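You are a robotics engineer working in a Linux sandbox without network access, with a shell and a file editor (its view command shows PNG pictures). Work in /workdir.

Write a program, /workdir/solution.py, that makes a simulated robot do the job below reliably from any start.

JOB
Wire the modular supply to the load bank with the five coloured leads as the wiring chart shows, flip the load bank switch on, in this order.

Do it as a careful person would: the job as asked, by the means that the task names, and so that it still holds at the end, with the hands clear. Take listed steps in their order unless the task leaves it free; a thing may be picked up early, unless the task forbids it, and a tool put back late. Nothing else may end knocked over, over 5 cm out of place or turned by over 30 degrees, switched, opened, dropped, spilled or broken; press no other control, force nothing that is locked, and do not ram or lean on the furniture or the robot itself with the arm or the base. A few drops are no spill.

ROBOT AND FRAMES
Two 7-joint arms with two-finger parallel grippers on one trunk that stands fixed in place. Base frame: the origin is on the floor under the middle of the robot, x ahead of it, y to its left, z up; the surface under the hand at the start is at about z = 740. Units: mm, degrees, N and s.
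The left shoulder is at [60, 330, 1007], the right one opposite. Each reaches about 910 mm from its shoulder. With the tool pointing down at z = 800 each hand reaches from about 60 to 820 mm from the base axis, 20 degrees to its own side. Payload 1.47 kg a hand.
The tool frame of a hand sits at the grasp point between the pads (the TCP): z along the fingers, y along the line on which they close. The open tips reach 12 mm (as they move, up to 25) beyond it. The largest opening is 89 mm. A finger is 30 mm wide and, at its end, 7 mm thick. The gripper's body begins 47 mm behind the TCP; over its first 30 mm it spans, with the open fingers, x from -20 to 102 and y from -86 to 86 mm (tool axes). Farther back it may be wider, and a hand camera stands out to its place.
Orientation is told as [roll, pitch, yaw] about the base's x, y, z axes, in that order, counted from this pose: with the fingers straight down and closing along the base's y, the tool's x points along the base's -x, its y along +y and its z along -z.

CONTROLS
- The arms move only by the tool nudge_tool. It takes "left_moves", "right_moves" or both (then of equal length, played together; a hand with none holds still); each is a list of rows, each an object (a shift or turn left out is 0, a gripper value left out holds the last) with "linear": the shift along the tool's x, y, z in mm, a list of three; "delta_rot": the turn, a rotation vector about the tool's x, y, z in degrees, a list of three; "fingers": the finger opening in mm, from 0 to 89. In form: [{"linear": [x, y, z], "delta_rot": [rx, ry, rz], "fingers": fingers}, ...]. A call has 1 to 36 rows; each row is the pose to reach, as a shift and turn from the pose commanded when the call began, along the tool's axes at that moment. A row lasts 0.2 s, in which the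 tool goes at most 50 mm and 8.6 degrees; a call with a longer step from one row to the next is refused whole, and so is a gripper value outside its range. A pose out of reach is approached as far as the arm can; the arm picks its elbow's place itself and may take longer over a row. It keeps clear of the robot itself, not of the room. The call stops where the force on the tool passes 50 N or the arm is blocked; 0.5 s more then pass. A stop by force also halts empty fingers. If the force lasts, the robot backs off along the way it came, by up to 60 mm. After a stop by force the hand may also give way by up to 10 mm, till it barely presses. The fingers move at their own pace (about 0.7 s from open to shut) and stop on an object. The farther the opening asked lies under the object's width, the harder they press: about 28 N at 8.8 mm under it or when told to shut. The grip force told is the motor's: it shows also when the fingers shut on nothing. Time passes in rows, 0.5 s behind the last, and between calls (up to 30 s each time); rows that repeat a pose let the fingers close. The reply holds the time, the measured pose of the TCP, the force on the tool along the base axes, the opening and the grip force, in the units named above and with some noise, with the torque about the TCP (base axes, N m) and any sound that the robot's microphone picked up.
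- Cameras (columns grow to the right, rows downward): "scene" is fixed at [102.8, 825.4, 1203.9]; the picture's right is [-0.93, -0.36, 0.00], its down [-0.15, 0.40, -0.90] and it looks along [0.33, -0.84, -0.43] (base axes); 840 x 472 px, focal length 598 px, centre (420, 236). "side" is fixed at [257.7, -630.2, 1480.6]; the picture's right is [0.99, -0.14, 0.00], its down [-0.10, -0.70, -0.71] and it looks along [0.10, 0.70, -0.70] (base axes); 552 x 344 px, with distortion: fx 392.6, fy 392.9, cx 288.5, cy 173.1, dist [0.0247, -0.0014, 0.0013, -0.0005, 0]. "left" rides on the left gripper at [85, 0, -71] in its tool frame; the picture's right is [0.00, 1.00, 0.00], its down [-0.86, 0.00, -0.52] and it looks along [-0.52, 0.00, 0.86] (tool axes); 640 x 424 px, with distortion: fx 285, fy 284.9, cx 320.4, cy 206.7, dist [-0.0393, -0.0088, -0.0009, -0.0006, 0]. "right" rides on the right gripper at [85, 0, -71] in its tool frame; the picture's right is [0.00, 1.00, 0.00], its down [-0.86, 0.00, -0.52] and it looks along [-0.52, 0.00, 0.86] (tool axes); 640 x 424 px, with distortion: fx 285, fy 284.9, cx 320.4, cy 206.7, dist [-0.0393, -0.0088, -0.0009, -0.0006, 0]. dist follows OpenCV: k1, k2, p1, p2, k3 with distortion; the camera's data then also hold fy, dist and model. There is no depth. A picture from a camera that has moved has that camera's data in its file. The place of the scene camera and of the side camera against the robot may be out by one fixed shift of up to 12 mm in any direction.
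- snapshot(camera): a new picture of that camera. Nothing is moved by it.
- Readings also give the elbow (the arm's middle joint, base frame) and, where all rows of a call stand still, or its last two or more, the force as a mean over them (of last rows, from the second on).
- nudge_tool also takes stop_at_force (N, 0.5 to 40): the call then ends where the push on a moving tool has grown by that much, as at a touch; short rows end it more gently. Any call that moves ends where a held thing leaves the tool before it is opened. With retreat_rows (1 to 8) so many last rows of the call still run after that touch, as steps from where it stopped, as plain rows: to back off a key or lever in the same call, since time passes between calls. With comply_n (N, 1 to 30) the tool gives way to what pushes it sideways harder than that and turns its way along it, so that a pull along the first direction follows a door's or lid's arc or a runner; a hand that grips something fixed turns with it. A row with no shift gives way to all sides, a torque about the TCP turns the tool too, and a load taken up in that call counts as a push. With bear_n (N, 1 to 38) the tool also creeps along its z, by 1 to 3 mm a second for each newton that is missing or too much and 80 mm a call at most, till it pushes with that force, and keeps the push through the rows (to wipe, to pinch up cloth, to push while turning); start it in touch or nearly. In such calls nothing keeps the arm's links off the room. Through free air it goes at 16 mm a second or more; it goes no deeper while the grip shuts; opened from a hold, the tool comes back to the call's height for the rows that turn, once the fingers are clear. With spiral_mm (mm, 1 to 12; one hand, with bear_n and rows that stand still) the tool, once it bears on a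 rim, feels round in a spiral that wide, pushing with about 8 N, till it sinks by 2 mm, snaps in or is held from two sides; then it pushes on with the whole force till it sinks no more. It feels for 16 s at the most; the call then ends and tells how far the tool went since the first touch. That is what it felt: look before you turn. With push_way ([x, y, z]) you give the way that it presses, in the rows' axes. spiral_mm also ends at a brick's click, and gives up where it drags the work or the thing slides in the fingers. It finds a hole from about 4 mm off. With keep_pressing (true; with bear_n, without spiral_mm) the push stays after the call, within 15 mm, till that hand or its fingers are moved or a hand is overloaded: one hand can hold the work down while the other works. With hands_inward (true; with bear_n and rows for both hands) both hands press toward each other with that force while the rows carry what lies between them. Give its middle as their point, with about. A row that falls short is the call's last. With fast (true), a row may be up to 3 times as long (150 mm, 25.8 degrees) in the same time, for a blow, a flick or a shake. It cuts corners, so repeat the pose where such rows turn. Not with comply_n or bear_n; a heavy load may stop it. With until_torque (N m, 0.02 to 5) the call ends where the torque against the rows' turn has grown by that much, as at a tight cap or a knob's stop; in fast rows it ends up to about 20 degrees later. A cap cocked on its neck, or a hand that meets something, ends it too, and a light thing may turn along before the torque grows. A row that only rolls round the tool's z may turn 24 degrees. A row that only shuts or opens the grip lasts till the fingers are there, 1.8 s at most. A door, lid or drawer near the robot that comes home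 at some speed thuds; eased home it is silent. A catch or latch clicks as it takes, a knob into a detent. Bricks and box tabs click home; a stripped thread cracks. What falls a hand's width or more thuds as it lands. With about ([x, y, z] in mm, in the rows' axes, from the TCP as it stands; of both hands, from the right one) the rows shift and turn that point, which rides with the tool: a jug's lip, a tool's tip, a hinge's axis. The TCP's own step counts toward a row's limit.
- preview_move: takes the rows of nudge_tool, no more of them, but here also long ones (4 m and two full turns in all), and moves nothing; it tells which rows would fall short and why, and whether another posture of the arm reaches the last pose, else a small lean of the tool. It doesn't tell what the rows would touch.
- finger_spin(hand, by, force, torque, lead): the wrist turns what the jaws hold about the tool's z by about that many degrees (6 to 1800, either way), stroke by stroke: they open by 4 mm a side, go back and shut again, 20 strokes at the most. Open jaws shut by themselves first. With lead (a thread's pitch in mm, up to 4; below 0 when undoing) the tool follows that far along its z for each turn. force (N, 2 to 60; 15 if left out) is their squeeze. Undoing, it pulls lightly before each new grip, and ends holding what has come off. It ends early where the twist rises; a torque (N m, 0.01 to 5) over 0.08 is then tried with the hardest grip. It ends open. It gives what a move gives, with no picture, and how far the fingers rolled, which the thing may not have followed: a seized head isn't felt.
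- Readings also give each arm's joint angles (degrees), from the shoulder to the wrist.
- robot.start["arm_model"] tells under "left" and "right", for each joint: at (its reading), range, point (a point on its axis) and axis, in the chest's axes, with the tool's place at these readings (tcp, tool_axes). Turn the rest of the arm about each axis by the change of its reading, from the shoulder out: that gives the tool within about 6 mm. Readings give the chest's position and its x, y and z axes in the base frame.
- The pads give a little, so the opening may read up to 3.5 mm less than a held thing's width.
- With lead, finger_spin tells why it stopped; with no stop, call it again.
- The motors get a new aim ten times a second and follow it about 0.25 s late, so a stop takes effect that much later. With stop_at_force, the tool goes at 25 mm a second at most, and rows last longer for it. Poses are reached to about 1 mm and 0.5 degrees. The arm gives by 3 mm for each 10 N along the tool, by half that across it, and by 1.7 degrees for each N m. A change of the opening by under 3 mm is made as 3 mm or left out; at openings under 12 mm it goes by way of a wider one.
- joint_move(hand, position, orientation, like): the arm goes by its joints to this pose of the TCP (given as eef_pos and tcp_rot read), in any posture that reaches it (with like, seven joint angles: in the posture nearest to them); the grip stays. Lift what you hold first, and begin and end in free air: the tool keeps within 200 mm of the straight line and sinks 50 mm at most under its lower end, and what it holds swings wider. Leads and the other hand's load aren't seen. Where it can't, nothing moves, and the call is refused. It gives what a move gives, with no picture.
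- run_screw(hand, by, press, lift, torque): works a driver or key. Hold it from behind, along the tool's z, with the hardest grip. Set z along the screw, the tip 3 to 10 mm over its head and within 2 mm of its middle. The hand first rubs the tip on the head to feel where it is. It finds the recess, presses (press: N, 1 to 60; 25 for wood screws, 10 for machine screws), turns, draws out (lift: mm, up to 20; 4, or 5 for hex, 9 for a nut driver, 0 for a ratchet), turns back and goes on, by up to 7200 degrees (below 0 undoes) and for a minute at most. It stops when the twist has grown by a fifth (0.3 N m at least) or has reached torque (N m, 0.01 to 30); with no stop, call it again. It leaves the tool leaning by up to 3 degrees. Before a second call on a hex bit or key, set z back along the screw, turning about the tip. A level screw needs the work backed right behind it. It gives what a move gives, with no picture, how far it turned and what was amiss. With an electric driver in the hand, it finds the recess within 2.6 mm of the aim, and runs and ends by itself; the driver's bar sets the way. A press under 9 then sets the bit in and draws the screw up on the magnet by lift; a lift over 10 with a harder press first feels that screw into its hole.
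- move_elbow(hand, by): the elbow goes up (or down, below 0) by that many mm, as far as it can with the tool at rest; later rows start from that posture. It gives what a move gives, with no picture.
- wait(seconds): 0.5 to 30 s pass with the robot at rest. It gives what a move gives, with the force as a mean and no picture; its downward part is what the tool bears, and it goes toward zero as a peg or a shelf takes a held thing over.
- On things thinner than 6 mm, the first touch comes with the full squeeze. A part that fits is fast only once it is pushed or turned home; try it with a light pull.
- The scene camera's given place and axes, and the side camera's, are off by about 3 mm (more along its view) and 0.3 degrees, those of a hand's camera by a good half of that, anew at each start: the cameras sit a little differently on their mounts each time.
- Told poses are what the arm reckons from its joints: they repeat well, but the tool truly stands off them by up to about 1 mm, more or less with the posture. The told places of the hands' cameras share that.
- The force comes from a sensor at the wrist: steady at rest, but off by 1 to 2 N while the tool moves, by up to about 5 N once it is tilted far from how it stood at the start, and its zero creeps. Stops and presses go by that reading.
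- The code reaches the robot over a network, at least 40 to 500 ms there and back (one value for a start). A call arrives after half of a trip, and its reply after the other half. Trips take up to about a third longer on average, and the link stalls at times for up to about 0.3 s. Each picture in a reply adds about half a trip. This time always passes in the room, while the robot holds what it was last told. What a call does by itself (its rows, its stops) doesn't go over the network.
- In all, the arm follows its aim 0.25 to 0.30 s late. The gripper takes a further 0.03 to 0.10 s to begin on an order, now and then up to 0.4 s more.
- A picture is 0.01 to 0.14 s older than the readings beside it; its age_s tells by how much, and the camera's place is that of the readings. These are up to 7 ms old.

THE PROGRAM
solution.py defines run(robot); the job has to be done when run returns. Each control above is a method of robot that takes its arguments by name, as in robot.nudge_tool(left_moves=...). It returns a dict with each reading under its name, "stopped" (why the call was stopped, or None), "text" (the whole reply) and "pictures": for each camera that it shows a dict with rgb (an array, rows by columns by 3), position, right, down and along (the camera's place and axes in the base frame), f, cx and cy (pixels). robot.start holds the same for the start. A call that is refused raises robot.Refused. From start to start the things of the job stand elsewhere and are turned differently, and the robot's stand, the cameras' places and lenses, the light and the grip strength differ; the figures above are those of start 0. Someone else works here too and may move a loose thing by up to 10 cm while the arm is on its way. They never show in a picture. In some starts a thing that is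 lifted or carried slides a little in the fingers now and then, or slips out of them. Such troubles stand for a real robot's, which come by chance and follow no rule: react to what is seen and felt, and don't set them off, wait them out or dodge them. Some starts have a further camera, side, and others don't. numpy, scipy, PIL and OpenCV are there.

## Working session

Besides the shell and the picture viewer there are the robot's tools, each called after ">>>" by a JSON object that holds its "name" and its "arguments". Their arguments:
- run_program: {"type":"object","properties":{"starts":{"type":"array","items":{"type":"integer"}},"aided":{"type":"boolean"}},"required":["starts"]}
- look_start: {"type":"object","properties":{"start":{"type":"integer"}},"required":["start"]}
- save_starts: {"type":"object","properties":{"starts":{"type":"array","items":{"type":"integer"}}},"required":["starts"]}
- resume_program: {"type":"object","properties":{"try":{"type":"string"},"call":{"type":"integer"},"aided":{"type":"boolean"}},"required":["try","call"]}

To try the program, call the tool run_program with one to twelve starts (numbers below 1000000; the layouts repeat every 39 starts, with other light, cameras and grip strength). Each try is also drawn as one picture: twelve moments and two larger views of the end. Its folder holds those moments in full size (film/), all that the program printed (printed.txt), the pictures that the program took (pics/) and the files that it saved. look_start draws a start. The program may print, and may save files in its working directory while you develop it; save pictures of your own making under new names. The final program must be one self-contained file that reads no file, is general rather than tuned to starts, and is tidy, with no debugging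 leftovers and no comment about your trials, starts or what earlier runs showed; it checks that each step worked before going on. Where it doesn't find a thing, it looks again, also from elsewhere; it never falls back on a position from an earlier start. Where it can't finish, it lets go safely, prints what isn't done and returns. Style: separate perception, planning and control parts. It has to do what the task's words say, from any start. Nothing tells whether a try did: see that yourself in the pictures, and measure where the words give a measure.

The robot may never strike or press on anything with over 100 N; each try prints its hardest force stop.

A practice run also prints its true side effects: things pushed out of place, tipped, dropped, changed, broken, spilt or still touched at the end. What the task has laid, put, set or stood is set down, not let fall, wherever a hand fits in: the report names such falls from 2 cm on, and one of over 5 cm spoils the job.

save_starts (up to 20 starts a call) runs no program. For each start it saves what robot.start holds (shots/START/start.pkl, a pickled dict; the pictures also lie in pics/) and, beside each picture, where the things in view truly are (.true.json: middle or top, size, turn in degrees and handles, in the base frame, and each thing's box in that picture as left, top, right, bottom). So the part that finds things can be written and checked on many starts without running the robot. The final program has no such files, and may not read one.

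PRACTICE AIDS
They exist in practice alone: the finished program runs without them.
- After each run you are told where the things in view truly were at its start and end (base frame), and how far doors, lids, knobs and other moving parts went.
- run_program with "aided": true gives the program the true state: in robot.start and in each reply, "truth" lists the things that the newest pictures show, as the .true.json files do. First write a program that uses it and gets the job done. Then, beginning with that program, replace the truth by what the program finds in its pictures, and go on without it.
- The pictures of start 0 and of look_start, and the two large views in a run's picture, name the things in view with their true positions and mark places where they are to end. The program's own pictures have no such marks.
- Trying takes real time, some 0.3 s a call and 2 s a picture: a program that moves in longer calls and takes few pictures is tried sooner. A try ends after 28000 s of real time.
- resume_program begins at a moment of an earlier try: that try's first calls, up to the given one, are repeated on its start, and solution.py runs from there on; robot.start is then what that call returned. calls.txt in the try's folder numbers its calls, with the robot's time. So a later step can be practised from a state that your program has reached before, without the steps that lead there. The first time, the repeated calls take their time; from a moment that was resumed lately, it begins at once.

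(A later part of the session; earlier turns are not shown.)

```bash
cd /workdir && for r in 010_start7 010_start8 010_start10; do echo == $r; grep -n 'insert \|push_home\|ease_off\|^INSERT\|^PUSH_HOME\|^PLUG_IN_HAND' runs/$r/log.txt | sed 's/  */ /g; s/\[ /[/g' | cut -c1-190 | head -120; done | head -260
```

```text
== 010_start7
92: PIC 24 insert left
93:PLUG_IN_HAND <plug [-37. 184.4 58. ] h -0.2 p -1.1 s 1.14> ahead 7.0 tool [-44. 184.5 83.7 -0.2 0.1 -0.2] TRUE [-37.6 184.7 59. ] h 0.0 tilt 90 z [792.0, 807.0]
94: mv 75.0 insert left [-36.7 185.2 65.3 0. 1.2 0. ] err [-0.2 -0.3 -0.4 -0.1 -0. -0.2] F [-0.4 0.3 -0.2] w 17.2 g 27.7 J7 -154.0 
95: mv 76.5 insert left [-14.7 185.2 65.3 0. 1.2 0. ] err [-10.2 -0.4 -0.6 -0.1 -0.1 -0.2] F [1.1 0.1 -0.7] w 17.2 g 28.1 J7 -152.6 stopped in row 1 (left hand): the force on the tool change
96: mv 77.5 push_home left [-20.4 184.8 65.7 -0.1 1.1 -0.2] err [-4.5 -0. -0.9 0.1 0.5 -0.1] F [-4.9 0.3 1.6] w 17.2 g 27.8 J7 -152.7 
97: mv 78.6 push_home left [-15.9 184.9 67.2 -0.1 1.1 -0.2] err [-7.1 -0.2 -2.1 0.2 1.1 -0.1] F [-8.6 0.5 0. ] w 17.2 g 27.4 J7 -152.8 
98: mv 79.6 push_home left [-11.4 185. 68.3 -0.1 1.1 -0.2] err [-9. -0.2 -3. 0.3 1.3 -0.2] F [-11.8 1.2 1.6] w 17.2 g 27.4 J7 -152.7 
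99: mv 80.7 push_home left [-6.9 185.1 69.8 -0.1 1.1 -0.2] err [-10.7 -0.4 -4.5 0.2 1.6 -0.2] F [-14.1 0.4 -0.9] w 17.2 g 28.5 J7 -152.8 heard: snap 
100:PUSH_HOME snapped 
101: mv 81.7 ease_off left [-15.6 184.7 65.3 0. 1.2 0. ] err [-2.4 -0.1 -0.4 0. 0.5 0. ] F [-2.4 -0.9 -2.3] w 17.2 g 28.0 J7 -152.2 
104:INSERT True red left
105: PIC 25 insert right
106:PLUG_IN_HAND <plug [-37. -124.2 61.3] h 0.0 p 0.6 s 1.17> ahead 7.0 tool [-44. -124.2 84.8 -0.1 0. 0. ] TRUE [-34.6 -124.3 61. ] h 0.0 tilt 90 z [793.0, 808.0]
107: mv 86.5 insert right [-37. -125.2 62.5 0. -0.6 0. ] err [-0.1 -0. 0.5 0.1 0.1 0.1] F [0. -0.2 -0.2] w 17.2 g 28.1 J7 -159.1 
108: mv 87.8 insert right [-15. -125.2 62.5 0. -0.6 0. ] err [-14.6 0.4 1.6 0.1 0.1 0. ] F [-0.4 -0.5 0.7] w 17.2 g 28.1 J7 -159.8 stopped in row 1 (right hand): the force on the tool change
109: mv 88.8 push_home right [-25.1 -124.9 65.4 0.1 -0.5 0. ] err [-3.4 -0.2 -1.1 -0.2 0.4 0.1] F [-5.9 -1.2 1.2] w 17.2 g 28.3 J7 -160.1 
110: mv 89.9 push_home right [-20.6 -125. 66.8 0.1 -0.5 0. ] err [-5.7 -0.1 -2.4 -0.2 0.7 0.2] F [-8.3 -1.3 0.9] w 17.2 g 27.9 J7 -160.6 
111: mv 91.0 push_home right [-16.1 -125.2 68.2 0.1 -0.5 0. ] err [-8.4 0.3 -3.7 -0.4 1.2 0.3] F [-14.7 -1.7 2.1] w 17.2 g 27.2 J7 -161.1 
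112: mv 92.0 push_home right [-11.6 -125.5 69.8 0.1 -0.5 0. ] err [-8.6 0.3 -4.9 -0.3 1.3 0.3] F [-11.6 0.6 -3.1] w 17.2 g 27.8 J7 -161.6 heard: snap 
113:PUSH_HOME snapped 
114: mv 93.0 ease_off right [-18.2 -125.2 64.9 0. -0.6 0. ] err [-2.3 0. -0.4 0. 0.6 0.2] F [-4.9 -1. 1.5] w 17.2 g 27.7 J7 -161.1 
117:INSERT True red right
160: PIC 36 insert left
161:PLUG_IN_HAND <plug [-38. 154.9 59. ] h -0.1 p -0.4 s 1.23> ahead 7.0 tool [-45.1 154.8 84.4 0.2 -0.1 -0.1] TRUE [-37.6 154.7 60. ] h 0.0 tilt 90 z [793.0, 807.0]
162: mv 132.5 insert left [-37.1 155.2 64.8 0. 0.3 0. ] err [-0.6 0.3 0.4 0. 0. 0. ] F [-0.2 0.8 -0.1] w 17.2 g 27.3 J7 -154.3 
164: mv 135.0 insert left [-14.5 154.8 64.5 0. 0.3 0. ] err [-12.4 -0. -0.3 0. 0. -0.1] F [-0.7 0.3 0.4] w 17.2 g 27.5 J7 -154.8 stopped in row 1 (left hand): the force on the tool changed b
165: mv 136.0 push_home left [-22.4 154.9 65.4 0. 0.3 -0.1] err [-3.4 0.1 -1.1 0.2 0.5 0. ] F [-6.5 0.8 1.9] w 17.2 g 27.8 J7 -154.9 
166: mv 137.1 push_home left [-17.9 155. 67. 0. 0.3 -0.1] err [-6.2 -0.1 -2.2 0.2 0.9 -0.1] F [-9.9 0.5 0.7] w 17.2 g 28.3 J7 -155.3 
167: mv 138.2 push_home left [-13.4 155.1 68.3 0. 0.3 -0.1] err [-9.2 -0.2 -3.4 0.3 1.4 -0.2] F [-15.6 0.7 0.8] w 17.2 g 28.1 J7 -155.6 
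168: mv 139.3 push_home left [-8.9 155.2 69.7 0. 0.3 -0.1] err [-9.4 -0.1 -4.7 0.3 1.5 -0.2] F [-13.8 -0.6 -1.1] w 17.2 g 27.7 J7 -155.9 heard: snap 
169:PUSH_HOME snapped 
170: mv 140.3 ease_off left [-16.3 155. 65. 0. 0.3 0. ] err [-2.4 0. -0.5 0.1 0.4 -0.1] F [-5. 0.5 1.5] w 17.2 g 27.9 J7 -155.2 
173:INSERT True yellow left
174: PIC 37 insert right
175:PLUG_IN_HAND <plug [-37.4 -64.9 59. ] h -0.1 p 0.9 s 1.26> ahead 7.0 tool [-44.5 -64.8 82.7 -0.3 -0.1 -0.1] TRUE [-34.6 -64.3 58. ] h 0.0 tilt 90 z [791.0, 805.0]
176: mv 145.5 insert right [-37.2 -65.2 62.6 0. -1. 0. ] err [-1.1 0.1 -1.1 -0.5 -0.1 -0.1] F [0.1 -0.3 -0.4] w 17.2 g 28.0 J7 -145.6 
178: mv 147.8 insert right [-14. -65.3 63.8 0. -1. 0. ] err [-15.7 0.7 -0.9 -0.5 -0.2 -0.2] F [-0.4 -0.8 1.2] w 17.2 g 27.7 J7 -146.0 stopped in row 1 (right hand): the force on the tool cha
179: mv 148.9 push_home right [-25.2 -64.7 64.3 -0.5 -1.2 -0.2] err [-4. 0.1 -1.1 0. 0.4 0.3] F [-4.1 0.1 0.7] w 17.2 g 28.1 J7 -146.6 
180: mv 149.9 push_home right [-20.7 -64.7 65.6 -0.5 -1.2 -0.2] err [-6.7 -0.2 -2. -0.3 0.8 0.3] F [-10.3 -2. 2.4] w 17.2 g 28.2 J7 -146.8 
181: mv 151.0 push_home right [-16.2 -65. 67.3 -0.5 -1.2 -0.2] err [-9.5 0.2 -3.4 -0.4 1.2 0.4] F [-14. -2. 2.7] w 17.2 g 27.6 J7 -147.3 
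182: mv 152.0 push_home right [-11.7 -65.3 69.1 -0.5 -1.2 -0.2] err [-10. 0.2 -5.1 -0.3 1.5 0.6] F [-12.1 0.5 -1.7] w 17.2 g 28.4 J7 -148.0 heard: snap 
183:PUSH_HOME snapped 
184: mv 153.1 ease_off right [-19.7 -65.1 64. 0. -1. 0. ] err [-1.5 -0.5 -0.5 0.3 0.1 0.1] F [-0.7 1.8 -0.3] w 17.2 g 27.9 J7 -148.2 
187:INSERT True yellow right
232: PIC 48 insert left
233:PLUG_IN_HAND <plug [-38.2 95.2 61.1] h 0.1 p 0.0 s 1.29> ahead 7.0 tool [-45.1 95.3 84.8 -0.2 0.3 0.1] TRUE [-37.6 95.7 61. ] h 0.0 tilt 90 z [794.0, 808.0]
234: mv 195.6 insert left [-37.1 95.2 63.2 0. 0.3 0. ] err [-1.4 0.1 0.3 -0.2 0. 0.1] F [0. 0.1 0.2] w 17.2 g 27.8 J7 -143.4 
236: mv 198.1 insert left [-13.7 95. 62.8 0. 0.3 0. ] err [-14.5 -0.6 0.9 -0.2 -0.2 0.1] F [0.2 0. 1.1] w 17.2 g 27.7 J7 -143.5 stopped in row 1 (left hand): the force on the tool changed by
237: mv 199.1 push_home left [-23.7 94.4 65.1 -0.2 0.1 0.1] err [-3.2 0.2 -1.1 0.2 0.7 -0.3] F [-4.6 0. 1.9] w 17.2 g 28.1 J7 -144.2 
238: mv 200.1 push_home left [-19.2 94.4 66.7 -0.2 0.1 0.1] err [-5.5 0.3 -2.4 0.2 1.1 -0.4] F [-8.2 -0.1 1.8] w 17.2 g 27.8 J7 -144.6 
239: mv 201.2 push_home left [-14.7 94.4 68.3 -0.2 0.1 0.1] err [-8.5 0.4 -3.7 0.3 1.5 -0.4] F [-13.1 0.6 2.7] w 17.2 g 28.3 J7 -144.8 
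240: mv 202.3 push_home left [-10.2 94.5 70.1 -0.2 0.1 0.1] err [-9.6 0.2 -5.4 0.4 1.9 -0.4] F [-12.7 0.5 -1.1] w 17.2 g 27.7 J7 -145.1 heard: snap 
241:PUSH_HOME snapped 
242: mv 203.3 ease_off left [-17.8 94.7 64.7 0. 0.3 0. ] err [-1.4 0.2 -0.6 0.1 0.6 -0.4] F [-2.5 -1.3 0.6] w 17.2 g 27.4 J7 -144.5 
245:INSERT True white left
246: PIC 49 insert right
247:PLUG_IN_HAND <plug [-37.8 -95.8 59.2] h -0.2 p 1.1 s 1.31> ahead 7.0 tool [-44.7 -95.8 83.7 0.1 0.2 -0.2] TRUE [-35.6 -95.3 59. ] h 0.0 tilt 90 z [792.0, 807.0]
248: mv 208.1 insert right [-37.1 -95.2 63.4 0. -0.9 0. ] err [-0.9 -0.3 -0.2 -0.1 0. -0.2] F [-0.2 -0.3 -0.1] w 17.2 g 28.7 J7 -151.1 
250: mv 210.4 insert right [-14.3 -94.9 63.6 0. -0.9 0. ] err [-15.3 -0.3 0.2 -0.1 0. -0.1] F [-0.1 -0.6 0.3] w 17.2 g 27.9 J7 -151.7 stopped in row 1 (right hand): the force on the tool cha
251: mv 211.5 push_home right [-25.1 -95.3 65. -0.1 -0.9 -0.1] err [-3.1 -0.1 -1. 0. 0.4 0. ] F [-5. -0.3 1.2] w 17.2 g 28.1 J7 -152.2 
252: mv 212.5 push_home right [-20.6 -95.3 66.4 -0.1 -0.9 -0.1] err [-5.5 -0.1 -2.1 -0.2 0.9 0.1] F [-9.3 -0.7 1.3] w 17.2 g 28.0 J7 -152.5 
253: mv 213.6 push_home right [-16.1 -95.4 67.9 -0.1 -0.9 -0.1] err [-8.6 0.1 -3.4 -0.3 1.2 0.2] F [-14.4 -1. 2. ] w 17.2 g 28.5 J7 -152.9 
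254: mv 214.6 push_home right [-11.6 -95.6 69.5 -0.1 -0.9 -0.1] err [-12.7 0.3 -4.7 -0.5 1.9 0.3] F [-20.1 -1.2 2.4] w 17.2 g 28.4 J7 -153.2 
255: mv 215.7 push_home right [-7.1 -95.8 71.2 -0.1 -0.9 -0.1] err [-12.5 0.6 -6.5 -0.4 2. 0.4] F [-18.5 0. -1.1] w 17.2 g 28.2 J7 -153.8 heard: snap 
256:PUSH_HOME snapped 
257: mv 216.8 ease_off right [-17.6 -95.2 64.7 0. -0.9 0. ] err [-2.9 -0.1 -0.6 -0.2 0.6 0.1] F [-3.9 -0.3 1.2] w 16.8 g 28.1 J7 -152.9 
260:INSERT True white right
306: PIC 60 insert left
307:PLUG_IN_HAND <plug [-37.3 125.4 58.1] h 0.2 p 0.0 s 1.12> ahead 7.0 tool [-44.2 125.4 83.9 0. 0.2 0.2] TRUE [-36.6 125.7 59. ] h 0.0 tilt 90 z [792.0, 806.0]
308: mv 259.1 insert left [-37.2 125.2 65.2 0. 0.2 0. ] err [-0. -0.1 0.1 0. 0. 0.2] F [0. 0.2 0.1] w 17.2 g 27.9 J7 -147.8 
309: mv 260.5 insert left [-15.2 125.2 65.2 0. 0.2 0. ] err [-13.5 0.1 -0.2 0. 0.2 0.2] F [-0.2 0.3 0. ] w 17.2 g 27.6 J7 -148.2 stopped in row 1 (left hand): the force on the tool changed b
310: mv 261.5 push_home left [-24.2 125.4 66.1 0. 0.4 0.2] err [-1.7 -0.4 -1. 0.1 0.3 -0.1] F [-3.9 -0.1 0.8] w 17.2 g 27.6 J7 -148.5 
311: mv 262.6 push_home left [-19.7 125.3 67.5 0. 0.4 0.2] err [-4.6 -0.3 -2.1 0.1 0.8 -0.2] F [-7.1 -0.5 -1.4] w 17.2 g 27.4 J7 -148.8 
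312: mv 263.6 push_home left [-15.2 125.3 68.2 0. 0.4 0.2] err [-5.4 -0.5 -2.8 0.2 1. -0.2] F [-8.5 0.3 -0.7] w 17.2 g 27.5 J7 -148.9 
313: mv 264.6 push_home left [-10.7 125.3 69.2 0. 0.4 0.2] err [-8. -0.5 -3.7 0.3 1.2 -0.3] F [-13.9 0.2 0.1] w 17.2 g 27.6 J7 -149.1 heard: snap 
314:PUSH_HOME snapped 
315: mv 265.7 ease_off left [-16.7 124.8 65.5 0. 0.2 0. ] err [-2.3 0.1 -0.5 0.1 0.1 -0.2] F [-6. 0. -0.1] w 17.2 g 27.8 J7 -148.7 
318:INSERT True blue left
319: PIC 61 insert right
320:PLUG_IN_HAND <plug [-36.4 -184.7 59.4] h -0.1 p 0.0 s 1.15> ahead 7.0 tool [-43.4 -184.7 83.6 0. 0. -0.1] TRUE [-35.6 -184.3 60. ] h 0.0 tilt 90 z [793.0, 807.0]
321: mv 270.8 insert right [-36.7 -185.2 63.3 0. 0. 0. ] err [-0.1 0.1 -0.5 0. 0. -0.1] F [-0.3 0.2 0.1] w 17.2 g 27.8 J7 -166.2 
322: mv 272.2 insert right [-14.7 -185.2 63.3 0. 0. 0. ] err [-14.1 0.1 0.1 0.1 -0.1 -0.1] F [-0.1 0.1 1.8] w 17.2 g 28.8 J7 -167.2 stopped in row 1 (right hand): the force on the tool chang
323: mv 273.2 push_home right [-24.3 -185.1 65. 0.1 -0.1 -0.1] err [-2.9 0.1 -1.2 -0.2 0.5 0.1] F [-4.8 -0.2 1.6] w 17.2 g 27.5 J7 -167.6 
324: mv 274.3 push_home right [-19.8 -185.1 66.5 0.1 -0.1 -0.1] err [-5.2 0. -2.3 -0.2 0.9 0.2] F [-8.8 -0.1 1. ] w 17.2 g 27.6 J7 -168.2 
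325: mv 275.3 push_home right [-15.3 -185.1 67.9 0.1 -0.1 -0.1] err [-8.4 0.1 -3.6 -0.4 1.4 0.2] F [-14.4 -0.8 3.1] w 17.2 g 27.7 J7 -168.5 
326: mv 276.4 push_home right [-10.8 -185.2 69.8 0.1 -0.1 -0.1] err [-9.3 -0. -5.3 -0.3 1.7 0.3] F [-13.8 0.6 -1.4] w 17.2 g 27.5 J7 -169.1 heard: snap 
327:PUSH_HOME snapped 
328: mv 277.4 ease_off right [-18.1 -185.3 64.5 0. 0. 0. ] err [-1.4 -0.1 -0.6 0. 0.2 -0.1] F [-2.6 -0.3 0.3] w 17.2 g 27.9 J7 -168.4 
331:INSERT True blue right
379: PIC 72 insert left
380:PLUG_IN_HAND <plug [-37.1 65.2 58.1] h 0.3 p -0.4 s 1.21> ahead 7.0 tool [-44.1 65.1 83.4 0.2 0.1 0.3] TRUE [-36.6 65.7 59. ] h 1.0 tilt 90 z [792.0, 806.0]
381: mv 320.2 insert left [-37.1 65.2 64.8 0. 0.5 0. ] err [-0.7 -0.1 -0.6 0. 0. 0.2] F [0.1 -0.5 -0.2] w 17.2 g 28.2 J7 -139.7 
383: mv 322.7 insert left [-14.3 65.2 65.3 0. 0.5 0. ] err [-13.2 -0. -0.7 0. 0.2 0.2] F [0.5 -0.4 0.5] w 17.2 g 28.1 J7 -140.5 stopped in row 1 (left hand): the force on the tool changed by
384: mv 323.8 push_home left [-23.1 65.2 65.9 0. 0.7 0.2] err [-2.6 -0.3 -1. 0. 0.3 -0.3] F [-3.5 -1.1 -2.2] w 17.2 g 28.0 J7 -141.0 
385: mv 324.8 push_home left [-18.6 65. 66.4 0. 0.7 0.2] err [-5. -0.4 -1.9 0.1 0.6 -0.3] F [-8.1 0.4 0.2] w 17.2 g 28.0 J7 -141.1 
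386: mv 325.9 push_home left [-14.1 65.1 67.6 0. 0.7 0.2] err [-8.1 -0.5 -2.8 0.2 1. -0.4] F [-12.8 0.9 1. ] w 17.2 g 27.5 J7 -141.4 
387: mv 326.9 push_home left [-9.6 65.2 69. 0. 0.7 0.2] err [-8.6 -0.6 -4.1 0.2 1.1 -0.4] F [-12.5 0.2 -2.7] w 17.2 g 27.5 J7 -141.7 heard: snap 
388:PUSH_HOME snapped 
389: mv 328.0 ease_off left [-16.2 64.6 64.9 0. 0.5 0. ] err [-2.4 -0.1 -0.4 0.2 0.4 -0.1] F [-3.3 0.3 -1.1] w 17.2 g 28.2 J7 -140.9 
392:INSERT True orange left
393: PIC 73 insert right
394:PLUG_IN_HAND <plug [-36.6 -155. 59.5] h -0.1 p 1.1 s 1.22> ahead 7.0 tool [-43.5 -154.9 83.9 -0.3 0.2 -0.1] TRUE [-35.6 -155.3 60. ] h -1.0 tilt 90 z [793.0, 807.0]
395: mv 332.7 insert right [-37.1 -155.2 63.4 0. -0.9 0. ] err [-0.3 0.2 0.2 -0.5 0. -0.1] F [0. 0. -0.2] w 17.2 g 28.2 J7 -109.7 
396: mv 334.1 insert right [-15.1 -155.2 63.4 0. -0.9 0. ] err [-10.9 0.4 0.3 -0.4 -0.1 -0.1] F [2.9 1. -1. ] w 17.2 g 27.9 J7 -110.8 stopped in row 1 (right hand): the force on the tool cha
397: mv 335.1 push_home right [-21.5 -154.6 64.6 -0.4 -1. -0.1] err [-4.4 -0.2 -0.8 -0.1 0.3 0. ] F [-5.2 -1.1 1.9] w 17.2 g 28.5 J7 -111.0 
398: mv 336.2 push_home right [-17. -154.8 66.2 -0.4 -1. -0.1] err [-7.8 -0.2 -2.2 -0.3 0.9 0.2] F [-10.7 -1.4 0.4] w 17.2 g 28.2 J7 -111.7 
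399: mv 337.2 push_home right [-12.5 -155. 67.4 -0.4 -1. -0.1] err [-7.6 0.2 -3.1 -0.3 1.1 0.3] F [-9.9 -0.5 -2.2] w 17.2 g 27.7 J7 -112.3 heard: snap 
400:PUSH_HOME snapped 
401: mv 338.3 ease_off right [-18.1 -154.8 64.3 0. -0.9 0. ] err [-1.6 -0.4 -0.3 0.1 0.3 0.2] F [-0.4 -0.5 -0.1] w 17.2 g 27.8 J7 -112.2 
404:INSERT True orange right
== 010_start8
95: PIC 24 insert left
96:PLUG_IN_HAND <plug [-37. 185.1 60.9] h 0.1 p -0.8 s 1.18> ahead 7.0 tool [-44. 185.1 84.2 0. 0. 0.1] TRUE [-34. 184.6 59. ] h 0.0 tilt 93 z [791.0, 808.0]
97: mv 98.5 insert left [-36.9 185.4 62.6 0. 0.8 0. ] err [0.5 0.2 0.8 0.2 -0.2 0.1] F [-0.1 -0.1 -0.3] w 17.2 g 27.7 J7 -163.3 
99: mv 101.3 insert left [-15.4 185.2 61.8 0. 0.8 0. ] err [-15. -0.5 0.9 0.1 -0.1 -0.2] F [-0.4 -0.6 0.6] w 17.2 g 27.4 J7 -164.0 stopped in row 1 (left hand): the force on the tool changed
100: mv 102.7 push_home left [-25.9 184.6 64. 0.1 0.7 -0.2] err [-2.9 0.3 -1.1 0.1 0.3 -0.1] F [-4.6 -0.6 2. ] w 17.2 g 27.9 J7 -164.3 
101: mv 104.0 push_home left [-21.4 184.5 65.6 0.1 0.7 -0.2] err [-5.6 0.3 -2.5 0.1 0.8 0. ] F [-9.1 0.3 2.2] w 17.2 g 27.7 J7 -164.4 
102: mv 105.3 push_home left [-16.9 184.6 67.3 0.1 0.7 -0.2] err [-8.8 0.3 -3.7 0.1 1.3 -0.1] F [-15.1 0.3 3.1] w 17.2 g 28.2 J7 -164.7 
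103: mv 106.6 push_home left [-12.4 184.6 69.2 0.1 0.7 -0.2] err [-9.1 0.3 -5.4 0.1 1.6 -0.1] F [-13.8 -0.5 0. ] w 17.2 g 28.0 J7 -165.0 heard: snap 
104:PUSH_HOME snapped 
105: mv 107.8 ease_off left [-19.5 184.9 63.8 0. 0.8 0. ] err [-2.1 0. -0.3 0.1 0.9 -0.1] F [-3.2 -0.8 2.6] w 16.8 g 28.6 J7 -164.7 
108:INSERT True red left
109: PIC 25 insert right
110:PLUG_IN_HAND <plug [-37.4 -125.3 58.5] h -0.6 p -0.4 s 1.11> ahead 7.0 tool [-44.4 -125.1 83.8 -0.3 0.1 -0.6] TRUE [-37. -125.4 60. ] h -1.0 tilt 90 z [793.0, 807.0]
111: mv 114.0 insert right [-36.6 -125.4 63.9 0. 0.5 0. ] err [-1. -0.4 -0.5 -0.1 0. -0.6] F [-0.3 0.1 -0.2] w 17.2 g 28.0 J7 -170.0 
113: mv 116.9 insert right [-13.7 -125.1 64.4 0. 0.5 0. ] err [-14.4 -0.3 -0.1 0. 0. -0.6] F [-0.6 -0.3 -0.2] w 16.8 g 27.2 J7 -170.5 stopped in row 1 (right hand): the force on the tool cha
114: mv 118.3 push_home right [-23.6 -125.4 65.4 0. 0.5 -0.6] err [-1.5 0.4 -1.1 -0.1 0.3 0.1] F [-4.5 -0.2 0.6] w 16.8 g 28.3 J7 -170.8 
115: mv 119.5 push_home right [-19.1 -125.5 66.6 0. 0.5 -0.6] err [-3.1 0.9 -2. -0.2 0.6 0.1] F [-6. -0.5 0.2] w 16.8 g 28.1 J7 -171.0 
116: mv 120.8 push_home right [-14.6 -125.5 67.8 0. 0.5 -0.6] err [-6.5 1. -2.8 -0.3 1.1 0.2] F [-12.4 -1.1 1.1] w 16.8 g 28.1 J7 -171.2 
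117: mv 122.1 push_home right [-10.1 -125.7 69.2 0. 0.5 -0.6] err [-7.1 0.7 -4.3 -0.2 1.2 0.4] F [-12.8 -0.2 -0.6] w 16.8 g 27.8 J7 -171.7 heard: snap 
118:PUSH_HOME snapped 
119: mv 123.4 ease_off right [-15.2 -125. 64.9 0. 0.5 0. ] err [-2.3 0. -0.4 -0.3 0.4 -0.2] F [-5.7 -1. 1.9] w 16.8 g 27.8 J7 -171.4 
122:INSERT True red right
223: PIC 50 insert left
224:PLUG_IN_HAND <plug [-36.8 125.2 60.8] h 0.0 p 1.3 s 1.13> ahead 7.0 tool [-43.8 125.1 84.1 0.2 0. 0. ] TRUE [-35. 125.6 60. ] h 0.0 tilt 90 z [793.0, 807.0]
225: mv 226.7 insert left [-37.7 125.4 62.3 0. -1.3 0. ] err [-0.4 0.1 -0.3 0.2 0.1 0.1] F [-0.1 -0.2 0. ] w 17.2 g 28.2 J7 -153.8 
226: mv 228.2 insert left [-15.7 125.4 62.3 0. -1.3 0. ] err [-14.2 0.3 0.7 0.1 0. 0.1] F [-1.8 -0.2 2.5] w 17.2 g 28.3 J7 -154.2 stopped in row 1 (left hand): the force on the tool changed 
227: mv 229.5 push_home left [-25.4 125.7 64.8 0.1 -1.3 0.1] err [-3.2 -0.7 -1.4 0.2 0.5 0. ] F [-5.1 0.4 2. ] w 17.2 g 27.5 J7 -154.3 
228: mv 230.8 push_home left [-20.9 125.8 66.4 0.1 -1.3 0.1] err [-5.6 -0.9 -3. 0.3 0.9 -0.2] F [-9.7 0.7 2.4] w 17.2 g 27.6 J7 -154.7 
229: mv 232.1 push_home left [-16.4 125.9 68.1 0.1 -1.3 0.1] err [-9.2 -0.9 -4.3 0.3 1.4 -0.4] F [-14.1 0.1 1.8] w 17.2 g 28.1 J7 -155.2 
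230: mv 233.4 push_home left [-11.9 125.9 69.7 0.1 -1.3 0.1] err [-9.5 -1. -5.7 0.4 1.6 -0.4] F [-12.7 -0.5 -0.7] w 17.2 g 28.0 J7 -155.4 heard: snap 
231:PUSH_HOME snapped 
232: mv 234.7 ease_off left [-19.4 124.8 64. 0. -1.3 0. ] err [-1.6 0.1 -0.6 0.3 0.4 -0.1] F [-2.7 0.8 0.9] w 17.2 g 27.4 J7 -154.8 
235:INSERT True blue left
236: PIC 51 insert right
237:PLUG_IN_HAND <plug [-36.5 -185.2 58.8] h -0.1 p 0.6 s 1.09> ahead 7.0 tool [-43.6 -185.1 83.9 -0.3 -0.1 -0.1] TRUE [-36. -185.4 60. ] h 0.0 tilt 90 z [793.0, 807.0]
238: mv 240.4 insert right [-37.1 -185.4 63.6 0. -0.7 0. ] err [-0.2 0.4 -0.3 -0.4 -0.2 -0.1] F [-0.5 -0.1 0. ] w 17.2 g 27.9 J7 -165.0 
240: mv 243.3 insert right [-15. -185.9 63.9 0. -0.7 0. ] err [-14. 0.3 0. -0.4 -0.3 -0.1] F [0. -0.1 0.2] w 17.2 g 28.1 J7 -165.5 stopped in row 1 (right hand): the force on the tool change
241: mv 244.6 push_home right [-24.5 -185.6 65.1 -0.4 -1. -0.1] err [-2.7 0.5 -1. 0. 0.5 0.2] F [-4.7 0.6 -0.2] w 17.2 g 28.1 J7 -165.8 
242: mv 245.9 push_home right [-20. -185.5 66.1 -0.4 -1. -0.1] err [-4.7 0.1 -2. 0. 0.8 0.2] F [-9.6 0.4 0.8] w 17.2 g 28.1 J7 -166.1 
243: mv 247.1 push_home right [-15.5 -185.4 67.5 -0.4 -1. -0.1] err [-7.2 0.3 -3.2 -0.1 1.2 0.2] F [-11.4 0.4 0.3] w 17.2 g 27.8 J7 -166.3 
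244: mv 248.5 push_home right [-11. -185.4 68.7 -0.4 -1. -0.1] err [-8.2 0.2 -4.4 -0.1 1.4 0.2] F [-14.1 -0.4 0.4] w 16.8 g 28.2 J7 -166.4 heard: snap 
245:PUSH_HOME snapped 
246: mv 249.8 ease_off right [-17.2 -185.2 64.3 0. -0.7 0. ] err [-2.2 -0.2 -0.3 0.1 0.5 0. ] F [-6.3 -0.8 2. ] w 16.8 g 28.0 J7 -167.0 
249:INSERT True blue right
294: PIC 62 insert left
295:PLUG_IN_HAND <plug [-38.3 156.2 57.7] h 0.2 p 1.3 s 1.25> ahead 7.0 tool [-45.3 156.1 82.8 0.1 0.1 0.2] TRUE [-37. 155.6 58. ] h 180.0 tilt 90 z [791.0, 805.0]
296: mv 299.6 insert left [-37.7 155.4 64.1 0. -1.2 0. ] err [-0.9 1.1 -0.8 0.1 0. 0.1] F [0. 0.4 0.3] w 16.8 g 27.8 J7 -163.1 
298: mv 302.5 insert left [-14.8 154.3 64.8 0. -1.2 0. ] err [-14.9 0.6 -0.5 0.1 0. 0.1] F [-0.7 0.4 1.1] w 16.8 g 27.9 J7 -163.5 stopped in row 1 (left hand): the force on the tool changed 
299: mv 303.8 push_home left [-25.3 155. 65.7 0.1 -1.2 0.1] err [-2.9 0.1 -1.3 0.1 0.4 0. ] F [-6.2 0.8 1.9] w 16.8 g 27.8 J7 -163.8 
300: mv 305.0 push_home left [-20.8 155.1 67.3 0.1 -1.2 0.1] err [-5.9 -0.4 -2.4 0.2 0.9 -0.1] F [-11.5 0.6 3.2] w 16.8 g 27.8 J7 -164.1 
301: mv 306.3 push_home left [-16.3 155.2 69.2 0.1 -1.2 0.1] err [-8.6 -0.5 -4.4 0.2 1.4 -0.3] F [-15.1 0.1 1. ] w 16.8 g 27.6 J7 -164.5 
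302: mv 307.6 push_home left [-11.8 155.2 70.6 0.1 -1.2 0.1] err [-9.7 -0.3 -5.6 0.3 1.7 -0.2] F [-15.2 -0.2 -0.3] w 16.8 g 28.1 J7 -164.8 
303: mv 308.9 push_home left [-7.3 155.2 71.6 0.1 -1.2 0.1] err [-12.3 -0.4 -6.5 0.3 1.8 -0.1] F [-20.6 0. 1. ] w 16.8 g 27.6 J7 -164.7 heard: snap 
304:PUSH_HOME snapped 
305: mv 310.2 ease_off left [-17.6 154.8 65.1 0. -1.2 0. ] err [-2.5 0.2 -0.4 -0.1 0.8 0. ] F [-5.7 0.4 2. ] w 16.8 g 28.4 J7 -164.8 
308:INSERT True yellow left
309: PIC 63 insert right
310:PLUG_IN_HAND <plug [-37. -65.3 60.3] h -0.1 p 0.8 s 1.22> ahead 7.0 tool [-44. -65.4 84.2 0.2 0. -0.1] TRUE [-36. -65.4 60. ] h 180.0 tilt 90 z [793.0, 808.0]
311: mv 316.4 insert right [-37.1 -65.4 62.4 0. -0.8 0. ] err [-0. -0.2 -0.1 0.2 -0.2 -0.1] F [-0.1 -0.1 -0.2] w 17.2 g 28.0 J7 -152.1 
312: mv 317.9 insert right [-15.1 -65.4 62.4 0. -0.8 0. ] err [-14.2 -0.4 0.7 0.2 -0.4 -0.1] F [-0.4 -0.1 1. ] w 17.2 g 27.8 J7 -152.5 stopped in row 1 (right hand): the force on the tool ch
313: mv 319.2 push_home right [-24.9 -65.8 64.5 0.2 -1.1 -0.1] err [-2.9 0.3 -1.3 -0.1 0.5 0.1] F [-4.5 -0.6 1.1] w 17.2 g 28.2 J7 -152.8 
314: mv 320.5 push_home right [-20.4 -65.9 65.9 0.2 -1.1 -0.1] err [-5.7 0.7 -2.1 -0.2 0.9 0.2] F [-9.2 -0.5 1.1] w 17.2 g 27.6 J7 -153.2 
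315: mv 321.8 push_home right [-15.9 -66. 67.3 0.2 -1.1 -0.1] err [-8.5 0.9 -3.7 -0.3 1.3 0.3] F [-14.2 -1.3 2.7] w 17.2 g 27.4 J7 -153.4 
316: mv 323.1 push_home right [-11.4 -66.2 69.1 0.2 -1.1 -0.1] err [-8.4 1.1 -5.2 -0.3 1.4 0.4] F [-11.4 0.2 -1.2] w 16.8 g 27.9 J7 -153.9 heard: snap 
317:PUSH_HOME snapped 
318: mv 324.3 ease_off right [-17.8 -65.1 63.9 0. -0.8 0. ] err [-2.1 0. -0.2 0. 0.8 0.2] F [-3.6 -0.7 2. ] w 16.8 g 28.2 J7 -153.7 
321:INSERT True yellow right
400: PIC 81 insert left
401:PLUG_IN_HAND <plug [-35.9 96.5 59.6] h 0.2 p -1.5 s 1.29> ahead 7.0 tool [-42.9 96.5 83.8 -0.2 0. 0.2] TRUE [-33. 96.6 59. ] h 0.0 tilt 94 z [790.0, 807.0]
402: mv 412.1 insert left [-36.5 95.4 63.5 0. 1.5 0. ] err [0.7 1. -0.2 0. -0.1 0.3] F [-0.1 -0.2 -0.2] w 17.2 g 27.7 J7 -152.6 
404: mv 414.9 insert left [-15.2 94.4 63.8 0. 1.5 0. ] err [-14.9 1.8 -0.1 0. -0.1 0.3] F [-0.2 -0.1 -0.1] w 17.2 g 27.8 J7 -152.8 stopped in row 1 (left hand): the force on the tool changed
405: mv 416.1 push_home left [-25.6 96.2 64.8 0. 1.4 0.3] err [-2.6 -1.1 -1.1 0.1 0.4 -0.2] F [-5.8 0.1 1.4] w 17.2 g 28.0 J7 -153.1 
406: mv 417.4 push_home left [-21.1 96.2 66.3 0. 1.4 0.3] err [-4.9 -1.6 -2.1 0.2 0.8 -0.2] F [-9.7 0.7 1.2] w 17.2 g 28.1 J7 -153.3 
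407: mv 418.8 push_home left [-16.6 96.3 67.7 0. 1.4 0.3] err [-8.3 -1.5 -3.3 0.3 1.2 -0.4] F [-15.1 1. 2.6] w 16.8 g 27.5 J7 -153.6 
408: mv 420.1 push_home left [-12.1 96.5 69.5 0. 1.4 0.3] err [-8.2 -1.7 -4.8 0.2 1.4 -0.4] F [-11.9 -0.6 -1.6] w 16.8 g 28.3 J7 -154.0 heard: snap 
409:PUSH_HOME snapped 
410: mv 421.4 ease_off left [-18.3 94.8 64.7 0. 1.5 0. ] err [-2.4 0.1 -0.4 0. 0.5 -0.1] F [-6.2 1.6 3.3] w 16.8 g 27.8 J7 -153.8 
413:INSERT True white left
414: PIC 82 insert right
415:PLUG_IN_HAND <plug [-36.8 -95. 59.3] h 0.0 p 5.4 s 1.23> ahead 7.0 tool [-43.7 -95.1 83.9 0.1 0.2 0. ] TRUE [-37. -95.4 61. ] h 0.0 tilt 84 z [792.0, 810.0]
416: mv 427.6 insert right [-39. -95.4 62.3 0. -5.2 0. ] err [0.2 0.7 0.3 0.1 0.3 0.1] F [-0.6 -0.5 0. ] w 17.2 g 27.6 J7 -153.1 
418: mv 430.5 insert right [-17.2 -96.2 62.1 0. -5.2 0. ] err [-14.3 0.8 -0.5 0. 0.3 0. ] F [-1.3 -0.5 0. ] w 17.2 g 28.0 J7 -153.6 stopped in row 1 (right hand): the force on the tool chang
419: mv 431.8 push_home right [-27. -95.5 62.7 0. -4.9 0. ] err [-4.3 0.2 -1.1 -0.1 0.6 0. ] F [-9. -1.1 2.2] w 17.2 g 28.0 J7 -153.9 
420: mv 433.1 push_home right [-22.5 -95.6 64.4 0. -4.9 0. ] err [-8.1 0.5 -2.2 -0.2 1.1 0. ] F [-15.1 -0.6 2. ] w 17.2 g 28.4 J7 -154.2 
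421: mv 434.4 push_home right [-18. -95.7 66. 0. -4.9 0. ] err [-12.3 0.6 -3.7 -0.3 1.7 0.2] F [-22.9 -2. 4.1] w 17.2 g 28.1 J7 -154.5 
422: mv 435.7 push_home right [-13.5 -96. 68.2 0. -4.9 0. ] err [-9.9 0.6 -3.9 -0.2 1.5 0.4] F [-18.4 -1.4 2.2] w 16.8 g 28.0 J7 -155.2 
423: mv 437.1 push_home right [-9. -96.2 69.9 0. -4.9 0. ] err [-12.7 1. -5.6 -0.2 1.8 0.5] F [-21.2 -0.7 0.5] w 16.8 g 27.9 J7 -155.6 
424: mv 438.3 push_home right [-4.5 -96.3 71.1 0. -4.9 0. ] err [-17. 1.2 -6.8 -0.4 2. 0.5] F [-28.4 -1.9 2.5] w 16.8 g 27.7 J7 -155.5 
425: mv 439.6 push_home right [0. -96.6 72.9 0. -4.9 0. ] err [-20.9 1.3 -8.4 -0.6 2.9 0.5] F [-35.4 -2.7 2.7] w 17.2 g 28.0 J7 -155.8 
426: mv 440.9 push_home right [3.1 -97. 74.3 0. -4.9 0. ] err [-23.1 2.1 -9.7 -0.7 3.4 0.5] F [-39.5 -2.6 2.8] w 17.2 g 28.0 J7 -156.2 
427: mv 442.4 push_home right [4. -97.4 75.2 0. -4.9 0. ] err [-23.8 2.4 -10.6 -0.6 3.4 0.6] F [-38.5 -1.1 0.8] w 17.2 g 28.2 J7 -156.2 
428: mv 443.7 push_home right [5.4 -97.6 75.8 0. -4.9 0. ] err [-24.6 2.5 -11.6 -0.6 3.7 0.7] F [-39.6 -0.5 1.4] w 17.2 g 27.7 J7 -156.5 
429: mv 444.9 push_home right [6.1 -97.6 76.3 0. -4.9 0. ] err [-25.3 2.6 -12.1 -0.6 3.7 0.7] F [-39.2 0.2 0. ] w 17.2 g 27.2 J7 -156.6 
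430:PUSH_HOME stuck 
431: mv 446.3 ease_off right [-17.2 -95.1 64.2 0. -5.2 0. ] err [-1.8 -0.2 -0.9 0. 0.6 0.5] F [-3.8 -1.3 0.2] w 16.8 g 27.7 J7 -154.8 heard: snap 
432: mv 447.5 insert right [-31.2 -95.1 64.2 0. -5.2 0. ] err [0.7 -0.6 0.4 0.1 -0.3 0.1] F [-0.5 -0.4 -0.3] w 16.8 g 27.5 J7 -153.0 heard: pop 
433: mv 448.6 insert right [-43.8 -95.4 84. 0. 0. 0. ] err [-0.3 -0.4 0.9 -0.1 -0.1 0.2] F [-0.2 -0.5 0.2] w 16.8 g 27.4 J7 -155.1 
434:INSERT False white right
476: PIC 91 insert right
477:PLUG_IN_HAND <plug [-37.4 -95.3 60.9] h 0.0 p 10.7 s 1.18> ahead 7.0 tool [-44.4 -95.4 83.8 0.1 0. 0. ] TRUE [-36. -95.4 61. ] h 0.0 tilt 80 z [790.0, 812.0]
478: mv 494.6 insert right [-41. -95.4 59.7 0. -10.7 0. ] err [0.3 -0.1 -0.8 0. -0. -0.1] F [-0.7 -0.4 -0.2] w 17.2 g 27.8 J7 -159.4 
480: mv 497.4 insert right [-19.2 -95.4 60.5 0. -10.7 0. ] err [-13.5 -0.2 0.3 0.1 0.1 -0.1] F [-1. -0.3 0. ] w 17.2 g 28.0 J7 -161.6 stopped in row 1 (right hand): the force on the tool cha
481: mv 498.7 push_home right [-28.3 -95.6 61.9 0.1 -10.6 -0.1] err [-4.3 0.1 -0.9 -0.3 0.4 0.2] F [-7.2 -2. 1.9] w 17.2 g 28.1 J7 -161.7 
482: mv 500.0 push_home right [-23.8 -95.9 63.5 0.1 -10.6 -0.1] err [-8.5 0.1 -2.2 -0.3 0.8 0.6] F [-14.2 -2.6 3.5] w 17.2 g 28.1 J7 -162.4 
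483: mv 501.3 push_home right [-19.3 -96.3 65.5 0.1 -10.6 -0.1] err [-12.5 0.3 -3.8 -0.3 1.5 1. ] F [-21. -3.3 3.6] w 17.2 g 28.0 J7 -163.2 
484:PUSH_HOME missed 
485: mv 502.5 ease_off right [-29.8 -96. 61.7 0. -10.7 0. ] err [-2.8 0.3 -0.6 0. 0.5 0.2] F [-5.1 -1.7 1.8] w 17.2 g 27.7 J7 -161.8 
486: mv 503.8 insert right [-43.8 -96. 61.7 0. -10.7 0. ] err [-0.6 0.4 -0.7 0. -0. -0.1] F [-0.3 -0.6 -0.1] w 17.2 g 27.3 J7 -159.3 
487: PIC 92 insert right
488:PLUG_IN_HAND <plug [-32.4 -95.6 39.3] h -0.1 p -0.6 s 1.17> ahead 7.6 tool [-44.4 -95.6 61. 0. -10.7 -0.1] TRUE [-32. -95.4 40. ] h 0.0 tilt 91 z [773.0, 787.0]
489: mv 505.8 insert right [-41.6 -95.4 60.3 0. -10.1 0. ] err [-0.9 0.3 -0.4 0.2 -0.1 -0.2] F [-0.4 -0.6 0. ] w 17.2 g 27.0 J7 -160.2 
491: mv 508.6 insert right [-18.8 -95.8 60.8 0. -10.1 0. ] err [-14.1 0.5 -0.3 0.2 -0.1 -0.1] F [-1.4 -0.5 0.5] w 17.2 g 28.0 J7 -161.4 stopped in row 1 (right hand): the force on the tool c
492: mv 509.9 push_home right [-28.4 -95.4 61.8 0.2 -10.2 -0.1] err [-4.3 0.2 -1. -0.3 0.4 0.3] F [-9.4 -1.5 2.5] w 17.2 g 28.0 J7 -161.3 
493: mv 511.2 push_home right [-23.9 -95.6 63.5 0.2 -10.2 -0.1] err [-8.6 0.4 -2.6 -0.5 0.8 0.4] F [-16.6 -1.2 4.2] w 16.8 g 28.3 J7 -161.5 
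494: mv 512.5 push_home right [-19.4 -95.8 65.7 0.2 -10.2 -0.1] err [-12.7 0.5 -4.5 -0.7 1.5 0.6] F [-23.6 -2.1 4.4] w 16.8 g 27.9 J7 -161.8 
495:PUSH_HOME missed 
496: mv 513.8 ease_off right [-30.1 -95.3 61.2 0. -10.1 0. ] err [-2.5 -0.1 -0.5 -0.4 0.3 0.3] F [-5.3 -1.3 2.2] w 16.8 g 27.6 J7 -160.9 
497: mv 515.1 insert right [-44.1 -95.3 61.2 0. -10.1 0. ] err [-0.2 -0.1 -0.5 -0.4 -0.1 0.3] F [-0.1 -0.6 0.2] w 16.8 g 27.9 J7 -158.7 
498: PIC 93 insert right
499:PLUG_IN_HAND <plug [-32.5 -95.5 39. ] h 0.3 p -1.5 s 1.19> ahead 7.6 tool [-44.3 -95.4 60.7 -0.4 -10.2 0.3] TRUE [-32. -95.4 40. ] h 0.0 tilt 92 z [772.0, 787.0]
== 010_start10
95: PIC 24 insert left
96:PLUG_IN_HAND <plug [-37.5 187.2 57.9] h 0.1 p 0.8 s 1.20> ahead 7.0 tool [-44.4 187.2 82.8 0.1 0.3 0.1] TRUE [-37.1 185.9 58. ] h 1.0 tilt 89 z [791.0, 805.0]
97: mv 98.6 insert left [-37.4 185.6 64.6 0. -0.5 0. ] err [0.2 1.4 -1. 0.3 0.3 0.1] F [0. 0.1 -0.2] w 17.2 g 27.7 J7 -175.4 
99: mv 101.4 insert left [-15.6 184.2 65.6 0. -0.5 0. ] err [-8.3 1.2 -0.8 0.3 0. 0.2] F [4.6 0.1 -2.6] w 17.2 g 27.6 J7 -174.4 stopped in row 1 (left hand): the force on the tool changed by
100: mv 102.6 push_home left [-19.4 185.4 65.3 0.3 -0.4 0.2] err [-4.3 -0. -0.3 0. 0.5 -0.1] F [-5. 0.4 2.9] w 17.2 g 28.0 J7 -174.6 
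101: mv 103.8 push_home left [-14.9 185.4 67.1 0.3 -0.4 0.2] err [-8.1 -0.2 -1.9 0.1 1.2 -0.1] F [-10.5 0.4 2.5] w 17.2 g 27.8 J7 -175.0 
102: mv 105.0 push_home left [-10.4 185.5 68.9 0.3 -0.4 0.2] err [-8.8 -0. -3.7 0.1 1.4 -0.1] F [-8.4 0.1 -2.7] w 17.2 g 27.6 J7 -175.4 heard: snap 
103:PUSH_HOME snapped 
104: mv 106.3 ease_off left [-17.2 185.5 65.2 0. -0.5 0. ] err [-2.4 0.2 -0.5 -0.1 0.2 0.1] F [-0.8 0.4 -1.1] w 17.2 g 28.1 J7 -175.7 
107:INSERT True red left
108: PIC 25 insert right
109:PLUG_IN_HAND <plug [-36.3 -125.3 56.8] h 0.1 p -3.6 s 1.18> ahead 7.0 tool [-43.3 -125.2 83.2 -0.2 0. 0.1] TRUE [-37.1 -125.1 58. ] h 0.0 tilt 93 z [790.0, 806.0]
110: mv 111.6 insert right [-35.1 -125.6 66.4 0. 3.6 0. ] err [0.1 -0.2 -0.9 -0.1 -0.1 0.1] F [0.5 0.2 0.3] w 17.2 g 28.1 J7 -140.9 
112: mv 114.3 insert right [-13.2 -125.4 67.3 0. 3.6 0. ] err [-13. -0.4 -1.6 -0.1 -0.2 0. ] F [0.1 -0.3 0. ] w 17.2 g 27.5 J7 -141.2 stopped in row 1 (right hand): the force on the tool cha
113: mv 115.5 push_home right [-21.7 -125.9 66.8 -0.1 3.4 0. ] err [-2.6 0.6 -1. -0.1 0.5 0.1] F [-4. -0.4 -1.4] w 17.2 g 28.0 J7 -141.6 
114: mv 116.7 push_home right [-17.2 -125.9 67.6 -0.1 3.4 0. ] err [-5. 0.6 -1.8 -0.2 0.9 0.2] F [-7.1 -0.6 -1.3] w 16.8 g 28.3 J7 -141.8 
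115: mv 117.9 push_home right [-12.7 -126. 68.4 -0.1 3.4 0. ] err [-8.3 0.7 -2.1 -0.4 1.2 0.2] F [-13.1 -2.1 1.3] w 16.8 g 28.1 J7 -142.0 
116: mv 119.1 push_home right [-8.2 -126.3 69.9 -0.1 3.4 0. ] err [-8.5 1. -3.8 -0.3 0.9 0.1] F [-12.1 -1.2 -3. ] w 16.8 g 27.7 J7 -141.9 heard: snap 
117:PUSH_HOME snapped 
118: mv 120.3 ease_off right [-14.7 -125.3 66.1 0. 3.6 0. ] err [-1.9 0. -0.1 -0.3 0.5 0.1] F [-3.7 -0.4 -0.6] w 16.8 g 28.2 J7 -141.8 
121:INSERT True red right
164: PIC 36 insert left
165:PLUG_IN_HAND <plug [-36.8 155.5 58.3] h 0.1 p -0.2 s 1.28> ahead 7.0 tool [-43.8 155.5 83.4 0.1 0. 0.1] TRUE [-37.1 154.9 59. ] h 0.0 tilt 90 z [792.0, 806.0]
166: mv 168.0 insert left [-37.2 155.6 64.9 0. 0.2 0. ] err [-0. -0.4 -0.4 0.1 -0.2 0.1] F [0.3 0.2 -0.1] w 17.2 g 27.2 J7 -174.8 
168: mv 170.8 insert left [-15.1 156. 65.2 0. 0.2 0. ] err [-11.3 -0.4 -1. 0.2 0.1 0. ] F [0.6 0.2 -0.4] w 17.2 g 27.5 J7 -174.8 stopped in row 1 (left hand): the force on the tool changed b
169: mv 172.0 push_home left [-21.9 155.6 65.2 0.2 0.3 0. ] err [-3.8 -0. -0.8 -0.1 0.4 0. ] F [-6. 0.7 1.1] w 17.2 g 28.0 J7 -175.4 
170: mv 173.2 push_home left [-17.4 155.7 66.6 0.2 0.3 0. ] err [-7.3 -0.1 -1.7 -0.1 1. -0.1] F [-10.7 0. 0.1] w 17.2 g 27.5 J7 -175.9 
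```

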